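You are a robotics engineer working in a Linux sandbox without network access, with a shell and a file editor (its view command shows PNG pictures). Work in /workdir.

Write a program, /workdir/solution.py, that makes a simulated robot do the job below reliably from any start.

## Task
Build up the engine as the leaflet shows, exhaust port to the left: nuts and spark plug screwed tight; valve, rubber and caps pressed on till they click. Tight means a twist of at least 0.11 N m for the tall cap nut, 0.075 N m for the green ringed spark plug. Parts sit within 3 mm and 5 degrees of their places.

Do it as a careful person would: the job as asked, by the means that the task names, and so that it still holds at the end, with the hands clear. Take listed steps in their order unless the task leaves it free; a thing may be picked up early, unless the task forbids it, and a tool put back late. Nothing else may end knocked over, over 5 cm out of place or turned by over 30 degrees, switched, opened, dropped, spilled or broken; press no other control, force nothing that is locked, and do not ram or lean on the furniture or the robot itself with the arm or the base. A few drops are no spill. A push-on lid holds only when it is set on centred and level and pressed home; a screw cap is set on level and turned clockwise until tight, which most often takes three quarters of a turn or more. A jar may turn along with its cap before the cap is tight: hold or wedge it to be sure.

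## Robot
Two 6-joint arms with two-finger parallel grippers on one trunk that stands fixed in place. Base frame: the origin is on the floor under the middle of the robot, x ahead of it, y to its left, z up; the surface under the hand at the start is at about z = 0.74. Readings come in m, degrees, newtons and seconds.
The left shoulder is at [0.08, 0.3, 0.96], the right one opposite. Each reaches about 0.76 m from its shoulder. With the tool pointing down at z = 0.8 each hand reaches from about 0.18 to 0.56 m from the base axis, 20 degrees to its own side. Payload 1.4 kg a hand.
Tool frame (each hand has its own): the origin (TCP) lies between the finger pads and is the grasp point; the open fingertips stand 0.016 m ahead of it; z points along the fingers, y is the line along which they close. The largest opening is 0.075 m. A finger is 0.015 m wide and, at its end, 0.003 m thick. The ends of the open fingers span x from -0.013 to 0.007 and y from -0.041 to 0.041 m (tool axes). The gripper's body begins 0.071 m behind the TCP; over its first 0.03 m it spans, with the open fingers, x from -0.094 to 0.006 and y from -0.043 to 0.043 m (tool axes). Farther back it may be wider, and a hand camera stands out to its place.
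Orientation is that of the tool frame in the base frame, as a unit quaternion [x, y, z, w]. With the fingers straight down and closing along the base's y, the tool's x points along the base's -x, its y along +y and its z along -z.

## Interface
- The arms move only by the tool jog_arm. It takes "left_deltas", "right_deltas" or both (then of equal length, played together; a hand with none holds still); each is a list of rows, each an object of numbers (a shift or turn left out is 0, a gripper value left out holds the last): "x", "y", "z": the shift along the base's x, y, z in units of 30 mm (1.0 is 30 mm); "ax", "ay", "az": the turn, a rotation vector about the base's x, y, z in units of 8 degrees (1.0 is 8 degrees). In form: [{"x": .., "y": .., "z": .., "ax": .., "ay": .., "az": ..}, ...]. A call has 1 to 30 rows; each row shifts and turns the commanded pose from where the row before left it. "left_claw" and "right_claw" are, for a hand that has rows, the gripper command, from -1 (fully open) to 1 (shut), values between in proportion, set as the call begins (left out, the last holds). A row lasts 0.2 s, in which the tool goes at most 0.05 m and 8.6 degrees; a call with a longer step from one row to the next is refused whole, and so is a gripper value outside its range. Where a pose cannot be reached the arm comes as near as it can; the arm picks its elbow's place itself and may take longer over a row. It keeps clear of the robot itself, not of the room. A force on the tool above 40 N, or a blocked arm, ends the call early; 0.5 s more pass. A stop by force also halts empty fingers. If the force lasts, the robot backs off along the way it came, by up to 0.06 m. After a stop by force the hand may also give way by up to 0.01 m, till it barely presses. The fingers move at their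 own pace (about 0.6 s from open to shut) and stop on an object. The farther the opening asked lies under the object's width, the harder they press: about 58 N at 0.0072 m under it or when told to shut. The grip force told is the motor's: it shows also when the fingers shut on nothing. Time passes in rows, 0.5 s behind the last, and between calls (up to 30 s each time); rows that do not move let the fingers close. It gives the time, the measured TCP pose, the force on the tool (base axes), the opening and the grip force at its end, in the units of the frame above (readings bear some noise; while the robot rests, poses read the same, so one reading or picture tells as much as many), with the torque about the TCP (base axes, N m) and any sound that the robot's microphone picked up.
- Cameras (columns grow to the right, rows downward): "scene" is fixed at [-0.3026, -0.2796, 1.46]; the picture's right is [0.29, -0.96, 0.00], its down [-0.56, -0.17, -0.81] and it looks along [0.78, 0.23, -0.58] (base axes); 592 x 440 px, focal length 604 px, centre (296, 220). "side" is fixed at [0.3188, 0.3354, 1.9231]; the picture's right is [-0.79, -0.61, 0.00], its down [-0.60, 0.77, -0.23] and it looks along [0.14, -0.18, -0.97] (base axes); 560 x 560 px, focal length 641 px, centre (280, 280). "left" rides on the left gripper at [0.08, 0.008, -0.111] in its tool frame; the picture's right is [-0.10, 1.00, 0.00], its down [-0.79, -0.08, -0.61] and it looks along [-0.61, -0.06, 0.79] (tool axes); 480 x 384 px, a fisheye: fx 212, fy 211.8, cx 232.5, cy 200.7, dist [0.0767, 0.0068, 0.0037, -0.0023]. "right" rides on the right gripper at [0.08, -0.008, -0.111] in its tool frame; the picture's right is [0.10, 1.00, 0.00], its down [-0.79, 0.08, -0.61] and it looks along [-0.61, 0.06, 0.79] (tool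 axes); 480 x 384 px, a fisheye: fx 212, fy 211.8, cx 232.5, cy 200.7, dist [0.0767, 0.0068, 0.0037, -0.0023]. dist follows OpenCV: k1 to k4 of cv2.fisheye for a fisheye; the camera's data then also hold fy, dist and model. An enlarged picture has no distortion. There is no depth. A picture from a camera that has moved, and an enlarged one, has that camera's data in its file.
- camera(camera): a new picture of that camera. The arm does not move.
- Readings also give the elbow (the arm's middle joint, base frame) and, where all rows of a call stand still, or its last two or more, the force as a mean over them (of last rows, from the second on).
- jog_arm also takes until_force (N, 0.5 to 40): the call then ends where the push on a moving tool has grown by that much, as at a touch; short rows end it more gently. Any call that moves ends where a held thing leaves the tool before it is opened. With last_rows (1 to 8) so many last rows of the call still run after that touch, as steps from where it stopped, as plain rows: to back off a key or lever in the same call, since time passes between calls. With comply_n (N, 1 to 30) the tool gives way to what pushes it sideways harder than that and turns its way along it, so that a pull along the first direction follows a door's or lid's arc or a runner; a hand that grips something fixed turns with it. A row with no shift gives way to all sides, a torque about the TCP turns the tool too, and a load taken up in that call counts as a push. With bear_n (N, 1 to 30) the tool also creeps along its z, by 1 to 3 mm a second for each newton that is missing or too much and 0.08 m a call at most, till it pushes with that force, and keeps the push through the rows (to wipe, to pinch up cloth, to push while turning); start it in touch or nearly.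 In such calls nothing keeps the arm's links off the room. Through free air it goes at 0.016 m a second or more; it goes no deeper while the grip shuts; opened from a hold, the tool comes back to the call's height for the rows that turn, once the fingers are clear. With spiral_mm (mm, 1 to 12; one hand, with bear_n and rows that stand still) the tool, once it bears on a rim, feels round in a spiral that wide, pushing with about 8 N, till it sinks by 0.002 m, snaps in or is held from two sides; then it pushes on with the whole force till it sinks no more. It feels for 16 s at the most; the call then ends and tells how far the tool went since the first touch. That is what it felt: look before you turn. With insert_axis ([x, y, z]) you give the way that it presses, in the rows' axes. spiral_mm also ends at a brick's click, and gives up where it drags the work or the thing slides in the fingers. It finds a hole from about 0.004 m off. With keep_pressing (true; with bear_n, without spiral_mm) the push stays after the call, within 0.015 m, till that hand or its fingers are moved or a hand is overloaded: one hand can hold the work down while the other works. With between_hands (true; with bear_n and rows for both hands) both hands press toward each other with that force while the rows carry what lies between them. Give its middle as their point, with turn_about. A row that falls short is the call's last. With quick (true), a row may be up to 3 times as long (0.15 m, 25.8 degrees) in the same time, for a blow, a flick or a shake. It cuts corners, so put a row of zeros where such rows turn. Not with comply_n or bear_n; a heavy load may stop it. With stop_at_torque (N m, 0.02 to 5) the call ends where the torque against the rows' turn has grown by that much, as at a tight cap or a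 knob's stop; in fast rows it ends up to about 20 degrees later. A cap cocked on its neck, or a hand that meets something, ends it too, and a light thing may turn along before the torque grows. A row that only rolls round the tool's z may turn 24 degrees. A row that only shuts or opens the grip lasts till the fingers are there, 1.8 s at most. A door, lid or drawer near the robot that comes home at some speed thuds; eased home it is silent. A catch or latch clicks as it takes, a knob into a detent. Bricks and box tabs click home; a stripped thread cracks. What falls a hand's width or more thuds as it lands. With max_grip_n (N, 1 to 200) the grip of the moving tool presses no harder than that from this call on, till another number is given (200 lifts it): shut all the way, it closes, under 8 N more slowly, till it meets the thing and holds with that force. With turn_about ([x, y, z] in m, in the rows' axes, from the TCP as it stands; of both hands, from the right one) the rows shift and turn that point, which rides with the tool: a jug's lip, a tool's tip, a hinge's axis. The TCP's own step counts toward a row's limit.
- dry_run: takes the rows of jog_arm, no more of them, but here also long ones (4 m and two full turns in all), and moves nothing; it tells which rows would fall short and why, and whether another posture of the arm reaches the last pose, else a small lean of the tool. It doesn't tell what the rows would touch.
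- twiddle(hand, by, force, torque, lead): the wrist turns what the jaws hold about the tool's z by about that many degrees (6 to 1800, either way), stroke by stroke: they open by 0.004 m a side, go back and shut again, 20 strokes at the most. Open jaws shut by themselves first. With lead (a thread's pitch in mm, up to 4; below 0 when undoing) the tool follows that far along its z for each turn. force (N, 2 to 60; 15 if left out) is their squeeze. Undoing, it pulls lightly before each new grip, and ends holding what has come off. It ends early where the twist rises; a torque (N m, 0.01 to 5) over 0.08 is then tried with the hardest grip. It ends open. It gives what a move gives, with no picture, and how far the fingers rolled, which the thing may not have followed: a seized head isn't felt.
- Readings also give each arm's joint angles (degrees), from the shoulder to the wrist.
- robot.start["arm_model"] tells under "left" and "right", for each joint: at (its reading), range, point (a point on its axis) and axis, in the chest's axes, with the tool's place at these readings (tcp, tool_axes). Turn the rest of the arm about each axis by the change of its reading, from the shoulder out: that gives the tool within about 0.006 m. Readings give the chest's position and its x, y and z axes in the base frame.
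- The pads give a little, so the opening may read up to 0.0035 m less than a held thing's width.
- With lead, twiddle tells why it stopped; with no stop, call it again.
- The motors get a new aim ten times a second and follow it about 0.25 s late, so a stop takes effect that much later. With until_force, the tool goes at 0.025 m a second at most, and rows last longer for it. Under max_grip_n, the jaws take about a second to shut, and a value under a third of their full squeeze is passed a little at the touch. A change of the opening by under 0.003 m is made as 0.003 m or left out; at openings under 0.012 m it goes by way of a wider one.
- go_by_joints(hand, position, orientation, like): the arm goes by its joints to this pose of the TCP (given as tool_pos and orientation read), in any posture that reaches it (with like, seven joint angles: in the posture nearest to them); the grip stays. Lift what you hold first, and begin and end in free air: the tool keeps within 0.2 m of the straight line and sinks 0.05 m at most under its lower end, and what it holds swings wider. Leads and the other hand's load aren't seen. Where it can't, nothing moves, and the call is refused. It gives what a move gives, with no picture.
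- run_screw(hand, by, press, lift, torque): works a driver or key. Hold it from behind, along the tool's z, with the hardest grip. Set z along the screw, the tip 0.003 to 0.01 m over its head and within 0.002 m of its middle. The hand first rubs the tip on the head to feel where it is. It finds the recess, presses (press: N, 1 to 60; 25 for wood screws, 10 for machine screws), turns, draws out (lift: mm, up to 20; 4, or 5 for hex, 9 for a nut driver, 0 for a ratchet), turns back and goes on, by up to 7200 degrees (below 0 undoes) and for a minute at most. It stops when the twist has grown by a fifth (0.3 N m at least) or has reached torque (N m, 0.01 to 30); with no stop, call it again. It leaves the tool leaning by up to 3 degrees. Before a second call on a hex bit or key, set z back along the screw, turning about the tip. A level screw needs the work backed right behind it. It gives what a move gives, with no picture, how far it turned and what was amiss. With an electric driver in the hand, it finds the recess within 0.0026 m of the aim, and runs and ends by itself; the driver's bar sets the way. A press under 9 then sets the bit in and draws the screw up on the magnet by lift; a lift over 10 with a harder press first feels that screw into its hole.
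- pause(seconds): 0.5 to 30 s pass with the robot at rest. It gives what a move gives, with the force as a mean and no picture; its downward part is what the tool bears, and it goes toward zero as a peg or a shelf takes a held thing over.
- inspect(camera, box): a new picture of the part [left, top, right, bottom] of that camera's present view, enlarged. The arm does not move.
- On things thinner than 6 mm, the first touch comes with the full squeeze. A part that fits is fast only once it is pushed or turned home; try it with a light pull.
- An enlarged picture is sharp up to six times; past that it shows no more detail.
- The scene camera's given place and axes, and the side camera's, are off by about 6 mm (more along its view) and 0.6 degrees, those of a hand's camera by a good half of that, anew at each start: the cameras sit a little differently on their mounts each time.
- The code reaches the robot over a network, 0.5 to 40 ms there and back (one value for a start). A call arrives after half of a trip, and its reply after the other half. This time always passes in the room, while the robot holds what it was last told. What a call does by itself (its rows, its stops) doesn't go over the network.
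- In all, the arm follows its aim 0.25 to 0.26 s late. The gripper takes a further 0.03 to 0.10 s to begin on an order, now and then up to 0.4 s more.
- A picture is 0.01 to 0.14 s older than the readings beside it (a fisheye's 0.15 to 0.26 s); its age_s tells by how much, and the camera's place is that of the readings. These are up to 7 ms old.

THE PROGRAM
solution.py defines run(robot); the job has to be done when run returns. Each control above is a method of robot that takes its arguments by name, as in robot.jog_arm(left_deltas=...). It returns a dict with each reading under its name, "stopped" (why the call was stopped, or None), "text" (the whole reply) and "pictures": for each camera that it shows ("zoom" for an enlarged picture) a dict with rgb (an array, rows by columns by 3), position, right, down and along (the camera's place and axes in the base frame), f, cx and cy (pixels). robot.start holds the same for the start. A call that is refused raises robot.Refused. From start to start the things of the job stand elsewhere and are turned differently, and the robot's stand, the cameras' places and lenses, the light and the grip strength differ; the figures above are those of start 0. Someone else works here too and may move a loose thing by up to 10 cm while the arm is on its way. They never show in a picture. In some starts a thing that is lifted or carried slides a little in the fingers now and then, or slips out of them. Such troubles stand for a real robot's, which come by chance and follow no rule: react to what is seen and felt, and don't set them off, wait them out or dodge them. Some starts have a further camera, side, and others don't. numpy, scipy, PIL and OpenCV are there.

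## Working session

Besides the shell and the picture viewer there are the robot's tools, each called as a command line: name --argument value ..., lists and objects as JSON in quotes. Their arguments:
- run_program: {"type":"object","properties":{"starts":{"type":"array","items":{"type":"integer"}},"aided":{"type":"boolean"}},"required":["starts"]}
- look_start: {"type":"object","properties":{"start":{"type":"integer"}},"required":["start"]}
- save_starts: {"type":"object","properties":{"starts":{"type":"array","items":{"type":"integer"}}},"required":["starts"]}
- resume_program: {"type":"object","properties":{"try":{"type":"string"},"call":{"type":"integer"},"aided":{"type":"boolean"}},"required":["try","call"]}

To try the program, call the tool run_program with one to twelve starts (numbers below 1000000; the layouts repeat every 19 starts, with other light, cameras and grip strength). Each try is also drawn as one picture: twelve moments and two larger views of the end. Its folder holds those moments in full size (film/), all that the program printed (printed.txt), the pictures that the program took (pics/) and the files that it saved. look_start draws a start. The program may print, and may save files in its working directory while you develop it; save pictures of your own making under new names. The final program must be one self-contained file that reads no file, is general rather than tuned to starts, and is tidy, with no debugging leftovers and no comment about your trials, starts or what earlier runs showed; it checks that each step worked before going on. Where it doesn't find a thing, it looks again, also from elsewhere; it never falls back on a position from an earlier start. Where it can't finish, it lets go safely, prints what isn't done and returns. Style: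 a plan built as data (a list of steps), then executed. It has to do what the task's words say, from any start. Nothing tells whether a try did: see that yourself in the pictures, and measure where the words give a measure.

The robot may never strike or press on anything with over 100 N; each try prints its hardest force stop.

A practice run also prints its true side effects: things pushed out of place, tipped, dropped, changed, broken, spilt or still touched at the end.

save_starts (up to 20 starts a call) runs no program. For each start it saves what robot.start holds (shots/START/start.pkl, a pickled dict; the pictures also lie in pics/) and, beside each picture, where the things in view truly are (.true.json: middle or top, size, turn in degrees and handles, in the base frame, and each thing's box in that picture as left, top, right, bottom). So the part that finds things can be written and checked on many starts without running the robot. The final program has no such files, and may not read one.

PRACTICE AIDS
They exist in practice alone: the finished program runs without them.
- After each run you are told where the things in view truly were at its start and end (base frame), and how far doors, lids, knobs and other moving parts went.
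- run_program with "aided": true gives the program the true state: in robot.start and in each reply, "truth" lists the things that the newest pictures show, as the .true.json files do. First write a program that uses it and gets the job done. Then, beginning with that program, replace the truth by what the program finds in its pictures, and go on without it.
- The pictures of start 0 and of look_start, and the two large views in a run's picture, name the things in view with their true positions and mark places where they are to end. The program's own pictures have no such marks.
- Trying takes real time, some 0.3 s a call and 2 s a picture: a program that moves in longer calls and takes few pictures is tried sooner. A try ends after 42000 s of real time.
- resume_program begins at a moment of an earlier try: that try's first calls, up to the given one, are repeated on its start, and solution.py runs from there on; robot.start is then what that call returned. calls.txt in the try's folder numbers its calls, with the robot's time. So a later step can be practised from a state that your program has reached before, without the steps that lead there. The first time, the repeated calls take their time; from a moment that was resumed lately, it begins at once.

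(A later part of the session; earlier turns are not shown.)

```bash
cd /workdir; cat src/g_parts.py
```

```text
# ---------------------------------------------------------------- the parts, and how they may be held

def pinch(centre, across, width, reach, leans, cost=0.0):
    """Holds that close along a line through a part (mm), with the fingertips reaching so far past it.

    A lean is the tool's angle from the part's axis; above zero the hand's camera is on the low side."""
    holds = []
    for lean in leans:
        R = stance(heading(across) - math.pi / 2, lean * DEG)
        position = np.array(centre) - R @ [min(2.4 - 0.8 * reach, 0), 0, 16 - reach]
        holds.append((pose(position * MM, R), width * MM, cost))
    return holds


def round_pinch(height, width, reach, cost=0.0, leans=range(-96, 102, 6)):
    return pinch((0, 0, height), Y, width, reach, leans, cost)


def end_pinch(length, reach):
    """Holds on the two ends of a part that lies."""
    middle = Z * length / 2
    return [(about(middle * MM, rot(X * way * math.pi / 2)) @ T, width, cost)
            for T, width, cost in pinch(middle, Y, length, reach, [0], 0.3) for way in (1, -1)]


def disc_pinch(width, depth, leans, cost):
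    """Holds on the rim of a disc, with the fingers' lowest corner so deep under its lower face (mm)."""
    holds = []
    for lean in leans:
        R = stance(0.0, lean * DEG)
        corner = np.array([FINGER_EDGE * np.clip(lean / 15, -1, 1), 0, 16])
        position = -R @ corner
        position[2] = -depth - (np.array([(x, 0, 16) for x in (FINGER_EDGE, -FINGER_EDGE)]) @ R[2]).min()
        holds.append((pose(position * MM, R), width * MM, cost))
    return holds


def wall_pinch(bore, outside, top, depth, sides, leans):
    """Holds with one finger in a bore and one outside, their lowest corner so deep under the top (mm)."""
    holds = []
    blade = np.vstack([[(FINGER_EDGE, 0, -59), (FINGER_EDGE, 0, 16)], np.c_[FINGER[:, 1], 0 * FINGER[:, 1], FINGER[:, 0]]])
    for side, way, lean in itertools.product(sides, (1, -1), leans):
        out = compass(side * DEG)
        R = stance(heading(way * out) - math.pi / 2, lean * DEG)
        along, z = blade @ R.T @ np.cross(out, Z), blade @ R[2]
        low = z.argmin()
        rim = z[low] + depth
        ends = [np.interp(rim, z[part], along[part]) for part in (slice(low, None, -1), slice(low, None))]
        inner = math.sqrt(bore ** 2 - ((ends[0] - ends[1]) / 2) ** 2)
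        position = out * (inner + outside) / 2 - np.cross(out, Z) * np.mean(ends) + Z * (top - rim)
        holds.append((pose(position * MM, R), (outside - inner) * MM, abs(lean - 20) / 60))
    return holds


def tipped(shape, tilt, spin=0.0):
    """The pose of a shape that is spun, then tipped over by so many degrees, and set down on the origin."""
    R = rot(Y * tilt * DEG) @ rot(Z * spin * DEG)
    return pose([*-(R @ shape.middle)[:2], -(shape.corners @ R[2]).min()], R)


MARGINS = (7 * MM, 4.5 * MM, 3 * MM)


class Sort:
    """A sort of thing: its shape, how many turns about z leave it the same (0 if round), and its colours.

    It may lie in each of its rests (tilt and spin), or lean on something at one of its slants. With a lift,
    it may lie that much higher, on something that it hides. After each of its twin turns it looks much the same."""

    def __init__(self, name, shape, order, hues, count=1, rests=((0, 0),), slants=(), lift=0.0, twins=()):
        self.name, self.shape, self.order, self.hues, self.count, self.lift = name, shape, order, hues, count, lift
        self.rests = [tipped(shape, *rest) for rest in rests]
        self.twins = [about(shape.middle * Z, rot(np.array(twin) * DEG)) for twin in twins]
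        self.slants = [tipped(shape, tilt, 30) for tilt in slants]

    def turned(self, rest, step):
        order = self.order if abs(rest[2, 2]) > 0.99 else 1
        return [turn(Z, yaw) @ rest for yaw in (np.arange(0, 2 * math.pi / order - 0.01, step) if order else [0.0])]


class Kind(Sort):
    """A sort of part. Its frame has z up as it sits in the engine, and the origin at its lower end."""

    def __init__(self, name, shape, order, hues, holds, grip, weight=0.0, **more):
        super().__init__(name, shape, order, hues, **more)
        self.grip, self.weight = grip, weight
        self.spins = poses_of(np.zeros(3), turns(2, np.arange(order or 24) * 2 * math.pi / (order or 24)))
        self.holds, self.widths, self.costs = (np.array(column) for column in zip(*holds))
        balls = hand_balls(self.widths.min() + 2 * MARGINS[-1])
        ways = np.array([rot(X * a) @ (x, 0, z) for a in (-0.5, -0.1, 0.1, 0.5) for x, z in polygon(1.0, 72)])
        self.extremes = balls[np.unique((ways @ balls[:, :3].T + balls[:, 3]).argmax(1))]


ANY_LEAN, ALL_ROUND, STEEP = range(-96, 102, 6), range(-176, 181, 8), range(-24, 66, 6)

GREY, YELLOW, WOOD = ["grey"], ["yellow", "wood"], ["wood"]
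SLANTS = (66, 78, 102, 114, 126)
QUARTERS, FLIP = [90 * Z, 180 * Z, 270 * Z], [180 * X]

BLOCK = Sort("block", block_shape(), 1, WOOD, twins=QUARTERS)
BOARD = Sort("board", board_shape(), 1, WOOD, twins=[180 * Z])
RACK = Sort("rack", rack_shape(), 2, WOOD)
LEAFLET = Sort("leaflet", leaflet_shape(), 1, GREY)

OIL_CAP = Kind("oil cap", oil_cap_shape(), 0, YELLOW, round_pinch(17, 26, 5, 0, ALL_ROUND) + end_pinch(24.2, 3), 40,
               rests=[(0, 0), (180, 0), (90, 0)], slants=(60,), twins=FLIP)
VALVE = Kind("valve", valve_shape(), 2, GREY,
             pinch((0, 0, 30.5), Y, 48, 4, ANY_LEAN) + pinch((0, 0, 30.5), X, 44, 4, ANY_LEAN, 0.3)
             + [hold for a in range(0, 180, 15) for hold in pinch((0, 0, 41), compass(a * DEG), 26, 3, STEEP, 0.5)],
             40, rests=[(0, 0), (52.4, 0), (72.9, 90), (180, 0)], twins=[90 * Z])
RUBBER = Kind("rubber", rubber_shape(), 0, GREY, round_pinch(21, 36.7, 7) + round_pinch(15, 36.7, 3, 0.5, ALL_ROUND), 30,
              rests=[(0, 0), (180, 0), (90, 0)], twins=FLIP)
DOWEL = Kind("dowel", dowel_shape(), 0, GREY, round_pinch(10.5, 10, 4.5) + round_pinch(10, 10, 2, 0.6, ALL_ROUND)
             + end_pinch(16, 2), 40,
             count=2, rests=[(0, 0), (90, 0)])
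BASE_GASKET = Kind("base gasket", gasket_shape(86, 26.6, 5.4, "green"), 4, ["green"],
                   wall_pinch(26.6, 43, 0.75, 5.5, [0], STEEP), 20, lift=0.014)
BARREL = Kind("barrel", barrel_shape(), 1, GREY, wall_pinch(21.2, 47, 74, 13, [0, 90, 180, 270], STEEP), 200, 6.3,
              twins=QUARTERS)
HEAD_GASKET = Kind("head gasket", gasket_shape(80, 22, 4, "copper"), 4, ["copper"],
                   wall_pinch(22, 40, 0.75, 5.5, [0], STEEP), 20, lift=0.014)
HEAD = Kind("head", head_shape(), 2, GREY, pinch((0, 0, 27), X, 33.2, 9, STEEP), 200, 3.0, twins=[90 * Z])
WASHER = Kind("washer", washer_shape(), 0, YELLOW, disc_pinch(16, 3.5, STEEP, 0) + disc_pinch(16, 1.5, STEEP, 0.4)
              + disc_pinch(16, -0.4, STEEP, 1.2), 40, count=4)
NUT = Kind("nut", nut_shape(), 0, GREY, round_pinch(19, 15, 3) + round_pinch(13, 15, 2.5, 0.5, ALL_ROUND)
           + round_pinch(6, 15, 2.5, 0.8, ALL_ROUND) + end_pinch(26, 2), 40,
           count=4, rests=[(0, 0), (90, 30)], slants=SLANTS, twins=FLIP)
PLUG = Kind("plug", plug_shape(), 0, GREY, round_pinch(46, 12, 4) + round_pinch(56, 12, 3, 0.6, ALL_ROUND)
            + round_pinch(24.5, 23, 3, 0.6, ALL_ROUND), 200,
            rests=[(90, 30), (98, 30)], slants=(0, 20, 40, *SLANTS))
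PLUG_CAP = Kind("plug cap", plug_cap_shape(), 0, ["scarlet", "red"], round_pinch(27, 21, 5) + round_pinch(18, 21, 3, 0.5, ALL_ROUND)
                + end_pinch(46, 3), 40,
                rests=[(0, 0), (90, 0)], slants=SLANTS, twins=FLIP)

Thread = collections.namedtuple("Thread", "height opening grip twist")
NUT_THREAD = Thread(21, 0.024, 22, 0.11)
PLUG_THREAD = Thread(48, 0.024, 30, 0.075)


class Part(Body):
    fuzz = 0.8

    def __init__(self, kind, T):
        super().__init__(kind.name, kind.shape, T)
        self.kind, self.fitted = kind, False

    def place(self, T):
        self.T = T.copy() if self.parent is None else inv(self.parent.world()) @ T

    def like(self, T):
        """Its pose, but spun like another pose if it is round."""
        own = self.world()
        return own if self.kind.order else pose(own[:3, 3], swing(T[:3, 2], own[:3, 2]) @ T[:3, :3])

    def spun(self, motions):
        """These motions, and for a six-sided part also those that spin it."""
        T = self.world()
        spins = (0, 15, 30, 45) if self.kind in (NUT, PLUG) else (0,)
        return [motion @ about(T[:3, 3], rot(T[:3, 2] * a * DEG)) for motion in motions for a in spins]

    def hand_over(self, parent):
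        self.T = self.world() if parent is None else inv(parent.world()) @ self.world()
        self.parent = parent


# ---------------------------------------------------------------- planning a move

HOVER = 0.035
REGRASP_COST = 2.5


def exit_way(T):
    """The most upward way in the plane of the fingers."""
    return unit(Z - T[..., 2:3, 1] * T[..., :3, 1])


class Station:
    """The ways in which one arm can hold a part at one pose, and what each costs."""

    def __init__(self, arm, part, T, rise=HOVER, taking=True, extra=None, skip=()):
        self.arm, self.kind, self.T, self.taking, self.skip = arm, part.kind, T, taking, [part, *skip]
        kind = part.kind
        self.poses = T @ kind.spins[None] @ kind.holds[:, None]
        self.rise = rise * exit_way(self.poses)
        self.costs, self.q = np.full(self.poses.shape[:2], np.inf), np.zeros(self.poses.shape[:2] + (6,))
        self.openings = np.zeros(self.costs.shape)
        low = (self.poses[..., 2, :3] @ kind.extremes[:, :3].T - kind.extremes[:, 3]).min(-1) + self.poses[..., 2, 3] - TABLE
        able = (low > 0) & (np.abs(self.poses[..., 2, 1]) < 0.6)
        poses = self.poses[able]
        q, room = arm.linkage.readings(poses)
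        room = np.minimum(room, arm.linkage.readings(poses_of(poses[:, :3, 3] + self.rise[able], poses[:, :3, :3]))[1])
        cost = (2 * np.exp(-np.maximum(room, 0) / (8 * DEG)) + np.exp(-low[able] / (1.5 * MM)) + 0.1 * (q[:, 5] / 1.5) ** 2
                + 0.15 * (q[:, 4] - math.pi / 2) ** 2 + 6 * poses[:, 2, 1] ** 2 + (0 if extra is None else extra(poses)))
        self.q[able], self.costs[able] = q, np.where(room > 2 * DEG, cost, np.inf)
        self.costs += kind.costs[:, None] / 2

    def check(self, hold, spin):
        """Add what the things round about cost."""
        T, best = self.poses[hold, spin], np.inf
        path = self.arm.linkage.readings(np.array([shifted(T, k * self.rise[hold, spin]) for k in (0, 0.3, 1)]))[0]
        shut = self.arm.room.clearance(carried(T, hand_balls(self.kind.widths[hold])), self.skip, table=False)
        for margin in MARGINS if self.taking else MARGINS[-1:]:
            opening = min(self.kind.widths[hold] + 2 * margin, MOST_OPEN)
            balls = carried(T, hand_balls(opening))
            least = min(shut, self.arm.clearance(path, opening, self.skip, table=False))
            if least > 0 and (balls[:, 2] - balls[:, 3]).min() > TABLE:
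                cost = 2 * math.exp(-least / (2.5 * MM)) + self.taking * (MARGINS[0] - margin) * 120
                if cost < best:
                    best, self.openings[hold, spin] = cost, opening
            if least > 6 * MM or least < -6 * MM:
                break
        self.costs[hold, spin] += best
        self.openings[hold, spin] = max(self.openings[hold, spin], MM)

    def confirm(self, hold):
        """Check the best spin for a hold against the things round about. Tells whether it already was."""
        spin = int(self.costs[hold].argmin())
        known = self.openings[hold, spin] > 0
        if not known:
            self.check(hold, spin)
        return known


def best_touch(arms, poses, costs, opening, skip, rise=HOVER):
    """The arm and the pose, out of these, that are the best for reaching something with the empty hand."""
    options = []
    for arm in arms:
        q, room = arm.linkage.readings(poses)
        above, more = arm.linkage.readings(poses_of(poses[:, :3, 3] + rise * exit_way(poses), poses[:, :3, :3]))
        room = np.minimum(room, more)
        cost = costs + 2 * np.exp(-np.maximum(room, 0) / (8 * DEG)) + 0.1 * (q[:, 5] / 1.5) ** 2
        options += [(cost[k], arm, poses[k], np.linspace(q[k], above[k], 3)) for k in np.flatnonzero(room > 2 * DEG)]
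    best = np.inf, None, None
    for cost, arm, T, path in sorted(options, key=lambda option: option[0]):
        if cost > best[0]:
            break
        least = arm.clearance(path, opening, skip)
        if least > 0.3 * MM and cost + 2 * math.exp(-least / (2.5 * MM)) < best[0]:
            best = cost + 2 * math.exp(-least / (2.5 * MM)), arm, T
    return best[1:]


class Move:
    """One arm's way to take a part at one station and to put it down at another."""

    def __init__(self, source, target, hold):
        self.arm, self.final, self.width = source.arm, not target.taking, source.kind.widths[hold]
        first, second = (int(station.costs[hold].argmin()) for station in (source, target))
        self.grasp, self.opening = inv(source.T) @ source.poses[hold, first], source.openings[hold, first]
        self.centre = (source.kind.spins[first] @ source.kind.holds[hold])[:3, 3]
        self.goal = target.poses[hold, second] @ inv(self.grasp)


def free_spots(room, arms, part, count=11):
    """Places on the bench, within easy reach and apart from each other, where a part may be put down."""
    grid = np.array(list(itertools.product(*(np.arange(a + 0.05, b - 0.05, 0.02) for a, b in zip(*BENCH)))))
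    points = apply(room.engine.T, level(grid, 0))
    free = np.min([points @ wall[:3] + wall[3] for wall in room.walls] + [grid[:, 1] - BENCH[0][1]], axis=0)
    for body in room.bodies:
        if body is not part:
            hull = ConvexHull(apply(body.world(), body.shape.corners)[:, :2]).equations
            free = np.minimum(free, (points[:, :2] @ hull[:, :2].T + hull[:, 2]).max(1))
    free -= part.shape.radius * 0.85
    reaches = np.sort([np.linalg.norm((points - arm.linkage.foot)[:, :2], axis=1) for arm in arms], axis=0)
    worth = np.minimum(free, 0.05) / 0.05 - (np.abs(reaches[0] - 0.4) / 0.17) ** 2 + 0.5 * (reaches[-1] < 0.55)
    worth[(free < 0.008) | (points[:, 0] < 0.2 + part.shape.radius) | (reaches[0] > 0.62)] = -np.inf
    spots = []
    while len(spots) < count and worth.max() > -np.inf:
        spots.append((points[worth.argmax()], free[worth.argmax()]))
        worth[np.linalg.norm(points - spots[-1][0], axis=1) < 0.065] = -np.inf
    return spots


def stopovers(room, arms, part):
    """Poses in which a part may rest between two holds, each with its cost."""
    for spot, free in free_spots(room, arms, part):
        for rest in part.kind.rests:
            for T in part.kind.turned(rest, 30 * DEG):
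                yield shifted(T, spot), REGRASP_COST + 2 * math.exp(-free / 0.015)


def cheapest_way(stations, tolls, goals, most):
    """The cheapest chain of moves from the first station of an arm to its goal, and its cost."""
    costs = np.array([[station.costs.min(1) for station in row] for row in stations])
    while True:
        rested, layers, ends = np.r_[0, np.full(len(tolls) - 1, np.inf)], [], []
        for _ in range(most):
            taken = rested[:, None] + costs
            put = (taken.min(1)[:, None] + costs).transpose(1, 0, 2).reshape(len(tolls), -1)
            ends.append(taken.min(1) + [goal.costs.min(1) for goal in goals])
            layers.append((taken.argmin(1), put.argmin(1)))
            rested = put.min(1) + tolls
        if np.min(ends) == np.inf:
            return [], np.inf
        last, side, hold = np.unravel_index(np.argmin(ends), np.shape(ends))
        target, chain, sure = goals[side], [], True
        for layer in range(last, -1, -1):
            node = layers[layer][0][side, hold]
            chain.insert(0, (stations[side][node], target, hold))
            sure &= stations[side][node].confirm(hold) & target.confirm(hold)
            costs[side, node, hold] = stations[side][node].costs[hold].min()
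            if target in stations[side]:
                costs[side, stations[side].index(target), hold] = target.costs[hold].min()
            if layer:
                side, hold = divmod(layers[layer - 1][1][node], costs.shape[2])
                target = stations[side][node]
        if sure:
            return [Move(*link) for link in chain], float(np.min(ends))


def plan_moves(arms, part, goals):
    """The moves that bring a part to a goal: at once if that is easy, else by putting it down on the way."""
    stations = [[Station(arm, part, part.T)] for arm in arms]
    moves, cost = cheapest_way(stations, [np.inf], goals, 1)
    if cost > REGRASP_COST + 1.5:
        stops = list(stopovers(arms[0].room, arms, part))
        for arm, row in zip(arms, stations):
            row += [Station(arm, part, T) for T, _ in stops]
        moves, cost = cheapest_way(stations, [np.inf] + [toll for _, toll in stops], goals, 4)
    return moves, cost
```

```bash
cd /workdir; cat src/h_skills.py src/gs_survey.py
```

```text
# ---------------------------------------------------------------- handling parts

class Hands(Survey):
    """Taking parts up and bringing them to their places."""

    def examine(self, arm, part, slack=0.012, doubt=0.005):
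        """Find a resting part again in a close picture. Tells how well it matches there."""
        view, start = arm.picture(part.centre(), part.shape.radius + slack), part.T.copy()
        motions = [about(part.centre(), rot(Z * a * DEG)) for a in (0, -6, 6, -12, 12)]
        match = refind(view, part, self.covers(arm), part.spun(motions), slack, np.array([doubt, doubt, 0.0015]),
                       (1.5 * DEG, 1.5 * DEG, 8 * DEG), np.eye(3))[0]
        trace('examine', part.name, match, gap(start, part.T)[:3] * 1000, gap(start, part.T)[3:] / DEG)
        show(view, [part], 'examine')
        if match < 0.6:
            part.T = start
        return match

    def examine_load(self, arm):
        """Find how the part sits in the fingers. Tells how well it matches."""
        part, axes = arm.load, arm.hand.T[:3, :3]
        view, start = arm.picture(part.centre(), part.shape.radius + 0.008), part.T.copy()
        tips = apply(arm.hand.T, [0, 0, 0.01])
        motions = [about(tips, rot(axes[:, 1] * a * DEG)) for a in (0, -6, 6, -12, 12)]
        match = refind(view, part, [], part.spun(motions), 0.006, np.array([0.0015, 0.0006, 0.0015]), (2 * DEG, 5 * DEG, 3 * DEG), axes)[0]
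        trace('load', part.name, match, gap(start, part.T)[:3] * 1000, gap(start, part.T)[3:] / DEG, 'sd', np.sqrt(np.diag(part.spread))[:3] * 1000)
        show(view, [part], 'load')
        if match < 0.55:
            part.T = start
        return match

    def get_level(self, arm, point):
        """Learn from a wide picture of the big things round a point how high the hand is."""
        view, start = arm.picture(point, 0.16), arm.hand.T.copy()
        bodies = [body for body in self.fixtures if norm(body.centre() - point) < 0.2]
        free = [arm.hand.doubt(0.002, 0.005)] + [body.doubt((0.003, 0.003, 1e-5), (1e-5, 1e-5, 0.02)) for body in bodies]
        results = fit([(view, body) for body in bodies + [self.engine]], free, self.covers(arm), reach=6 * MM)
        trace('level', np.array(results).T, gap(start, arm.hand.T)[:3] * 1000, gap(start, arm.hand.T)[3:] / DEG)
        show(view, bodies + [self.engine], 'level', self.covers(arm))
        arm.learn()

    def take(self, move, part):
        arm, grasp, opening, start = move.arm, move.grasp, move.opening, part.T
        arm.other.park()
        arm.jaws(opening)
        rise = HOVER * exit_way(part.T @ grasp)
        arm.travel(arm.postures(shifted(part.T @ grasp, rise))[0], rest=3)
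        self.get_level(arm, part.centre())
        if self.examine(arm, part, doubt=0.002) < 0.6:
            raise Trouble(f"the {part.name} is not where it was")
        arm.glide(shifted(part.like(start) @ grasp, rise * 0.4), step=0.007, rest=3, free=True)
        self.examine(arm, part, 0.004, 0.001)
        goal = part.like(start) @ grasp
        arm.glide(shifted(goal, rise * 0.03), step=0.005)
        arm.settle(goal)
        arm.jaws(0, part.kind.grip, rows=7)
        trace('grip', arm.opening * 1000, arm.reply[arm.side + '_grasp_force'])
        part.hand_over(arm.hand)
        arm.load = part
        part.T[1, 3] -= apply(inv(arm.hand.T) @ part.like(start), move.centre)[1]
        arm.glide(shifted(arm.hand.T, rise), step=0.008, rest=3)
        self.examine_load(arm)

    def marks(self):
        return [self.engine, self.tips] + [body for body in self.room.bodies if getattr(body, "fitted", False)]

    def orient(self, arm, point, unsure=None):
        """Learn from a wide picture of the engine where the hand is. Gives the view."""
        view = arm.picture((point + self.place(30, 0, 70)) / 2, 0.11)
        arm.hand.doubt(0.003, 0.01)
        fit([(view, body) for body in self.marks() if body is not unsure], [arm.hand], self.covers(arm), reach=6 * MM)
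        arm.learn()
        return view

    def locate(self, arm, part, poses, shift=2 * MM, turn_by=4 * DEG):
        """Find which of these poses, roughly, a part on the engine has. Tells how well it matches."""
        self.orient(arm, part.centre(), part)
        view, results = arm.picture(part.centre(), part.shape.radius + 0.015), []
        for T in poses:
            part.place(T)
            fit([(view, part)], [part.doubt(shift, turn_by)], self.covers(arm), reach=3 * MM)
            results.append((fit([(view, part)], [part], self.covers(arm), MM)[0][0], part.world()))
        match, T = max(results, key=lambda result: result[0])
        part.place(T)
        trace('locate', part.name, np.array([m for m, _ in results]), gap(poses[0], T) * np.repeat([1000, 1 / DEG], 3))
        show(view, [part], 'locate', self.covers(arm))
        return match

    def watch(self, arm, mouth, path):
        """Bring the other arm's camera to where it sees a mouth from the side. Tells whether it got there."""
        part, point = arm.load, mouth[:3, 3]
        hand = Frame(shifted(mouth, 3 * MM * Z) @ inv(part.T))
        bodies = [Body(body.name, body.shape, body.T, hand) for body in arm.cover()]
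        bodies += [body for body in self.room.bodies if body is not part]
        ahead = heading(point - apply(hand.T, arm.mount[:3, 3]))
        held = Body(part.name, part.shape, part.T, hand)

        def want(eyes):
            way = point - eyes
            return 4 * np.cos(np.arctan2(way[:, 1], way[:, 0]) - ahead) ** 2

        def sees(eye):
            points = apply(held.world(), part.shape.outline(apply(inv(held.world()), eye))[0])
            points = points[thinned(len(points), 200)]
            points = points[unhidden(eye, points, [held], held)]
            rim = point + level(polygon(4 * MM, 6), 1.5 * MM)
            return unhidden(eye, points, bodies).mean() > 0.35 and unhidden(eye, rim, bodies).mean() > 0.8

        return arm.other.face(point, (0.19, 0.3), (10, 42), want, sees, path)

    def line_up(self, arm, point, watched):
        """Find in close pictures how the load stands to the engine. Tells how well the load matches."""
        part, marks, arms = arm.load, self.marks(), [arm, arm.other][:1 + watched]
        start = arm.hand.T.copy(), part.T.copy()
        radius = max(0.04, part.shape.radius + 0.005)
        views = [one.picture((point + part.centre()) / 2, radius) for one in arms]
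        free = [arm.hand.doubt(0.0015, 0.005), arm.other.hand.doubt(0.0005, 0.001)]
        free += [part.doubt((0.002, 0.0006, 0.002), (1 * DEG, 3 * DEG, 2 * DEG), arm.hand.T[:3, :3])]
        free += [body.doubt(0.3 * MM, 0.4 * DEG) for body in marks[2:]]
        covers = self.covers(arm) + arm.cover()
        fit([(view, body) for view in views for body in marks], free, covers, reach=3 * MM)
        fit([(view, part) for view in views], [part], covers, reach=3 * MM)
        results = fit([(view, body) for body in [part] + marks for view in views], free, covers, reach=MM)
        trace('line up', np.array(results[:3 * len(views)]).T[0], gap(start[0], arm.hand.T)[:3] * 1000, 'part', gap(start[1], part.T)[:3] * 1000, 'sd', np.sqrt(np.diag(part.spread))[:3] * 1000)
        for view in views:
            show(view, [part] + marks, 'line up', covers)
        for one in arms:
            one.learn()
        return min(match for match, _ in results[:len(views)])

    def misfit(self, arm, mouth):
        """The load's height over a mouth, the weighted move that would line it up, and the weights."""
        part = arm.load
        way, error = arm.sinking(part.world()[:3, 3]), gap(part.world(), mouth)
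        height = -error[2]
        error[:3] -= way * error[2] / way[2]
        trace('off', error[:2] * 1000, 'height', height * 1000, error[3:] / DEG)
        if not 2.5 * MM < height < 8 * MM:
            error[:3] += way * (height - 5 * MM) / -way[2]
        lever = float(np.clip(part.shape.radius, 0.018, 0.04))
        error[3:5] *= max(0, 1 - 0.5 * MM / lever / max(norm(error[3:5]), 1e-9))
        weights = np.diag([1, 1, 1, lever, lever, lever if part.kind.order else 0])
        weights[:3, :3] -= 0.7 * np.outer(way, way)
        return height, error, weights

    def insert(self, arm, mouth, depth, tolerance=0.6 * MM, watched=True):
        """Bring the load over the pose at which it enters its place, and lower it so deep."""
        part = arm.load

        def tool(height):
            goal = mouth()
            if not part.kind.order:
                goal = pose(goal[:3, 3], swing(part.world()[:3, 2], goal[:3, 2]) @ part.world()[:3, :3])
            return shifted(goal, height * Z) @ inv(part.T)

        watched = watched and self.watch(arm, mouth(), arm.postures(np.array([tool(h) for h in (0.04, 0.0, -0.06)]))[0])
        trace('watched', watched)
        if watched:
            self.orient(arm.other, mouth()[:3, 3])
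        for attempt in range(3):
            self.orient(arm, mouth()[:3, 3])
            self.examine_load(arm)
            arm.glide(tool(7.5 * MM), step=0.005, free=True)
            for count in range(12):
                self.line_up(arm, mouth()[:3, 3], watched)
                height, error, weights = self.misfit(arm, mouth())
                if norm(weights @ error) < tolerance * (1 + count / 16):
                    break
                arm.nudge_by(error, part.world()[:3, 3], weights)
            arm.sink(part.world()[:3, 3], height + depth)
            self.line_up(arm, mouth()[:3, 3], watched)
            error = gap(mouth(), part.world())
            trace('lowered', error * np.repeat([1000, 1 / DEG], 3))
            if error[2] < -depth / 2 and norm(error[:2]) < 2.5 * MM:
                return tool
            arm.glide(tool(12 * MM), step=0.005)
        raise Trouble(f"the {part.name} does not go on")

    def bed(self, arm, seat):
        """Lower the load along its guides to its seat, stirring it where it hangs."""
        part = arm.load
        arm.glide(shifted(seat, -2 * MM * Z) @ inv(part.T), step=0.005)
        for force in (3, 5, 7, 9):
            trace('bed', gap(seat, part.world()) * np.repeat([1000, 1 / DEG], 3))
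            if gap(seat, part.world())[2] < 2 * MM:
                break
            arm.shake(part.centre(), 2 * MM, force + part.kind.weight / 2)

    def release(self, arm, margin=3 * MM, rise=HOVER):
        arm.load.hand_over(None)
        arm.load = None
        arm.play([arm.q] * 2)
        arm.jaws(min(arm.opening + 2 * margin + 1.5 * MM, MOST_OPEN), rows=4)
        arm.glide(shifted(arm.hand.T, rise * exit_way(arm.hand.T)), step=0.006)

    def put_down(self, arm, T):
        """Set the load on the bench."""
        part = arm.load
        arm.travel(arm.postures(shifted(T, 0.025 * Z) @ inv(part.T))[0], rest=3)
        self.examine_load(arm)
        arm.glide(shifted(T, 4 * MM * Z) @ inv(part.T), step=0.007, rest=0)
        arm.glide(shifted(T, -4 * MM * Z) @ inv(part.T), step=0.002)
        trace('put down', gap(T, part.world()) * np.repeat([1000, 1 / DEG], 3))
        self.release(arm, 5 * MM)
        part.T = pose((*part.T[:2, 3], T[2, 3]), T[:3, :3])

    def stroke(self, part, seat, thread):
        """The arm and the hand poses of the longest clockwise stroke that can be made on a seated part."""
        options = []
        for arm, lean in itertools.product(self.arms, range(24, 60, 6)):
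            hold = pinch((0, 0, thread.height), Y, 0, 3, [lean])[0][0]
            yaws = heading(seat[:3, 3] - arm.linkage.foot) - np.arange(-120, 121, 5) * DEG
            poses = poses_of(seat[:3, 3], turns(2, yaws)) @ hold
            q, room = arm.linkage.readings(poses)
            room = np.minimum(room, arm.linkage.readings(poses_of(poses[:, :3, 3] + 0.012 * Z, poses[:, :3, :3]))[1])
            room = [r if r > 0 and arm.clearance(one[None], thread.opening, [part]) > MM else -1 for one, r in zip(q, room)]
            for steps in (24, 12):
                windows = np.lib.stride_tricks.sliding_window_view(room, steps + 1).min(1)
                first = int(windows.argmax())
                if windows[first] > 3 * DEG:
                    cost = 24 / steps + lean / 90 + 2 * math.exp(-windows[first] / (5 * DEG))
                    options.append((cost, arm, poses[first:first + steps + 1]))
        if not options:
            raise Trouble(f"no hand can turn the {part.name}")
        return min(options, key=lambda option: option[0])[1:]

    def gauge(self, arm, part, seat):
        """How high a part on its thread stands over its seat."""
        self.orient(arm, seat[:3, 3], part)
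        view, start = arm.picture(part.centre(), part.shape.radius + 0.01), part.world()
        part.place(pose((*seat[:2, 3], start[2, 3]), swing(start[:3, 2], Z) @ start[:3, :3]))
        match = refind(view, part, self.covers(arm), part.spun([np.eye(4)]), 0.005, np.array([0.0005, 0.0005, 0.003]),
                       (2 * DEG, 2 * DEG, 10 * DEG), np.eye(3))[0]
        show(view, [part], 'gauge')
        trace('gauge', match, gap(seat, part.world())[:3] * 1000, angle(part.world()[:3, 2], Z) / DEG)
        if match < 0.55:
            raise Trouble(f"the {part.name} is not on its thread")
        return gap(seat, part.world())[2]

    def screw(self, part, seat, thread):
        """Turn a part that stands on its thread till the fingers slip on it."""
        arm, poses = self.stroke(part, seat, thread)
        trace('stroke', arm.side, len(poses), angle(poses[0, :3, 2], -Z) / DEG)
        arm.other.park()
        arm.jaws(thread.opening)
        height = gap(seat, part.world())[2]
        rise = (part.shape.high[2] - thread.height * MM + 0.02) * Z
        arm.travel(arm.postures(shifted(poses[0], height * Z + rise))[0], rest=3)

        def path():
            return arm.postures(poses_of(poses[:, :3, 3] + height * Z, poses[:, :3, :3]))[0]

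        def turn_once(**claw):
            twists = []
            for piece, options in ((path()[1:-6], claw), (path()[-6:], {})):
                arm.follow(piece, rest=1, push=arm.leaning(-2 * Z, seat[:3, 3]), **options)
                twists.append(arm.reply[arm.side + "_ft_torque"][2])
            arm.follow(path()[-2::-2], wait=4, **arm.claw(thread.opening))
            return np.array(twists)

        height = self.gauge(arm, part, seat)
        arm.glide(shifted(poses[0], height * Z), step=0.006)
        idle, slips = turn_once(), 0
        for count in range(1, 30 * 24 // len(poses) * 2):
            twist = np.max(turn_once(wait=7, **arm.claw(0, thread.grip)) - idle)
            trace('twist', twist, idle)
            slips = slips + 1 if twist > thread.twist else 0
            if slips == 2 or count % 4 == 0:
                height = self.gauge(arm, part, seat)
            if slips == 2:
                break
        arm.glide(shifted(arm.hand.T, rise), step=0.008)
        return slips == 2 and height < 1.5 * MM


# ---------------------------------------------------------------- finding the things on the bench

class Survey(Eyes):
    """Looking over the bench."""

    def bench_cells(self):
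        grid = np.array(list(itertools.product(np.arange(-0.54, 0.53, 0.025), np.arange(-0.25, 0.33, 0.025))))
        cells = apply(self.engine.T, level(grid, 0.01))
        return cells[(cells[:, 0] > 0.18) & (self.engine.shape.distance(level(grid, 0.014)) > 0.003)]

    def scan(self, cells, times, earlier, far=(0.33, 0.45)):
        """Stop by stop, the pictures that show each of these points from so many sides.

        The camera shuns the places in the list of earlier ones, and adds its own to it."""
        wanted, tries, sides = np.full(len(cells), times), np.zeros(len(cells)), []
        apart = np.linalg.norm(cells[:, None] - cells, axis=2)

        def want(eyes):
            return sum(6 * np.exp(-np.sum((eyes - eye) ** 2, 1) / 0.12 ** 2) for eye in earlier)

        for _ in range(6 * times):
            worth = wanted * (tries < times)
            if worth.sum() < max(len(cells) / 30, 1):
                return
            chosen = np.argmax((apart < 0.2) @ worth * (worth > 0))
            target = cells[chosen]
            tries[apart[chosen] < 0.09] += 1
            arm = min(self.arms, key=lambda one: norm(one.linkage.foot - target))
            arm.other.park()
            covers = self.covers(arm) + [self.room.trunk]
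            if not arm.face(target, far, (45, 90), want, lambda eye: unhidden(eye, target[None], covers)[0]):
                continue
            views = [arm.picture(target, 0.3)]
            earlier.append(views[0].eye())
            way = earlier[-1] - cells
            local = apply(inv(views[0].frame.world()), cells)
            todo = (wanted > 0) & (np.linalg.norm(way, axis=1) < 0.55) & (unit(way)[:, 2] > 0.6)
            todo &= np.all(np.abs(local[:, :2]) < local[:, 2:] * [1.3, 1.0], axis=1)
            for side in sides:
                todo &= np.sum(side * unit(way), 1) < math.cos(15 * DEG)
            todo[todo] = unhidden(earlier[-1], cells[todo], covers + views[0].covers)
            todo &= past_balls(earlier[-1], cells, views[0].limbs)
            sides.append(np.zeros_like(cells))
            while todo.any() and len(views) < 9:
                gain = (apart < 0.1) @ (todo * 1.0) * todo
                if gain.max() < 6 and len(views) > 1:
                    break
                views.append(arm.picture(cells[todo & (apart[gain.argmax()] < 0.1)].mean(0), 0.11))
                shown = todo & views[-1].inside(views[-1].project(cells), 25)
                wanted[shown] -= 1
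                sides[-1][shown] = unit(way[shown])
                todo[shown], todo[gain.argmax()] = False, False
            yield views
```

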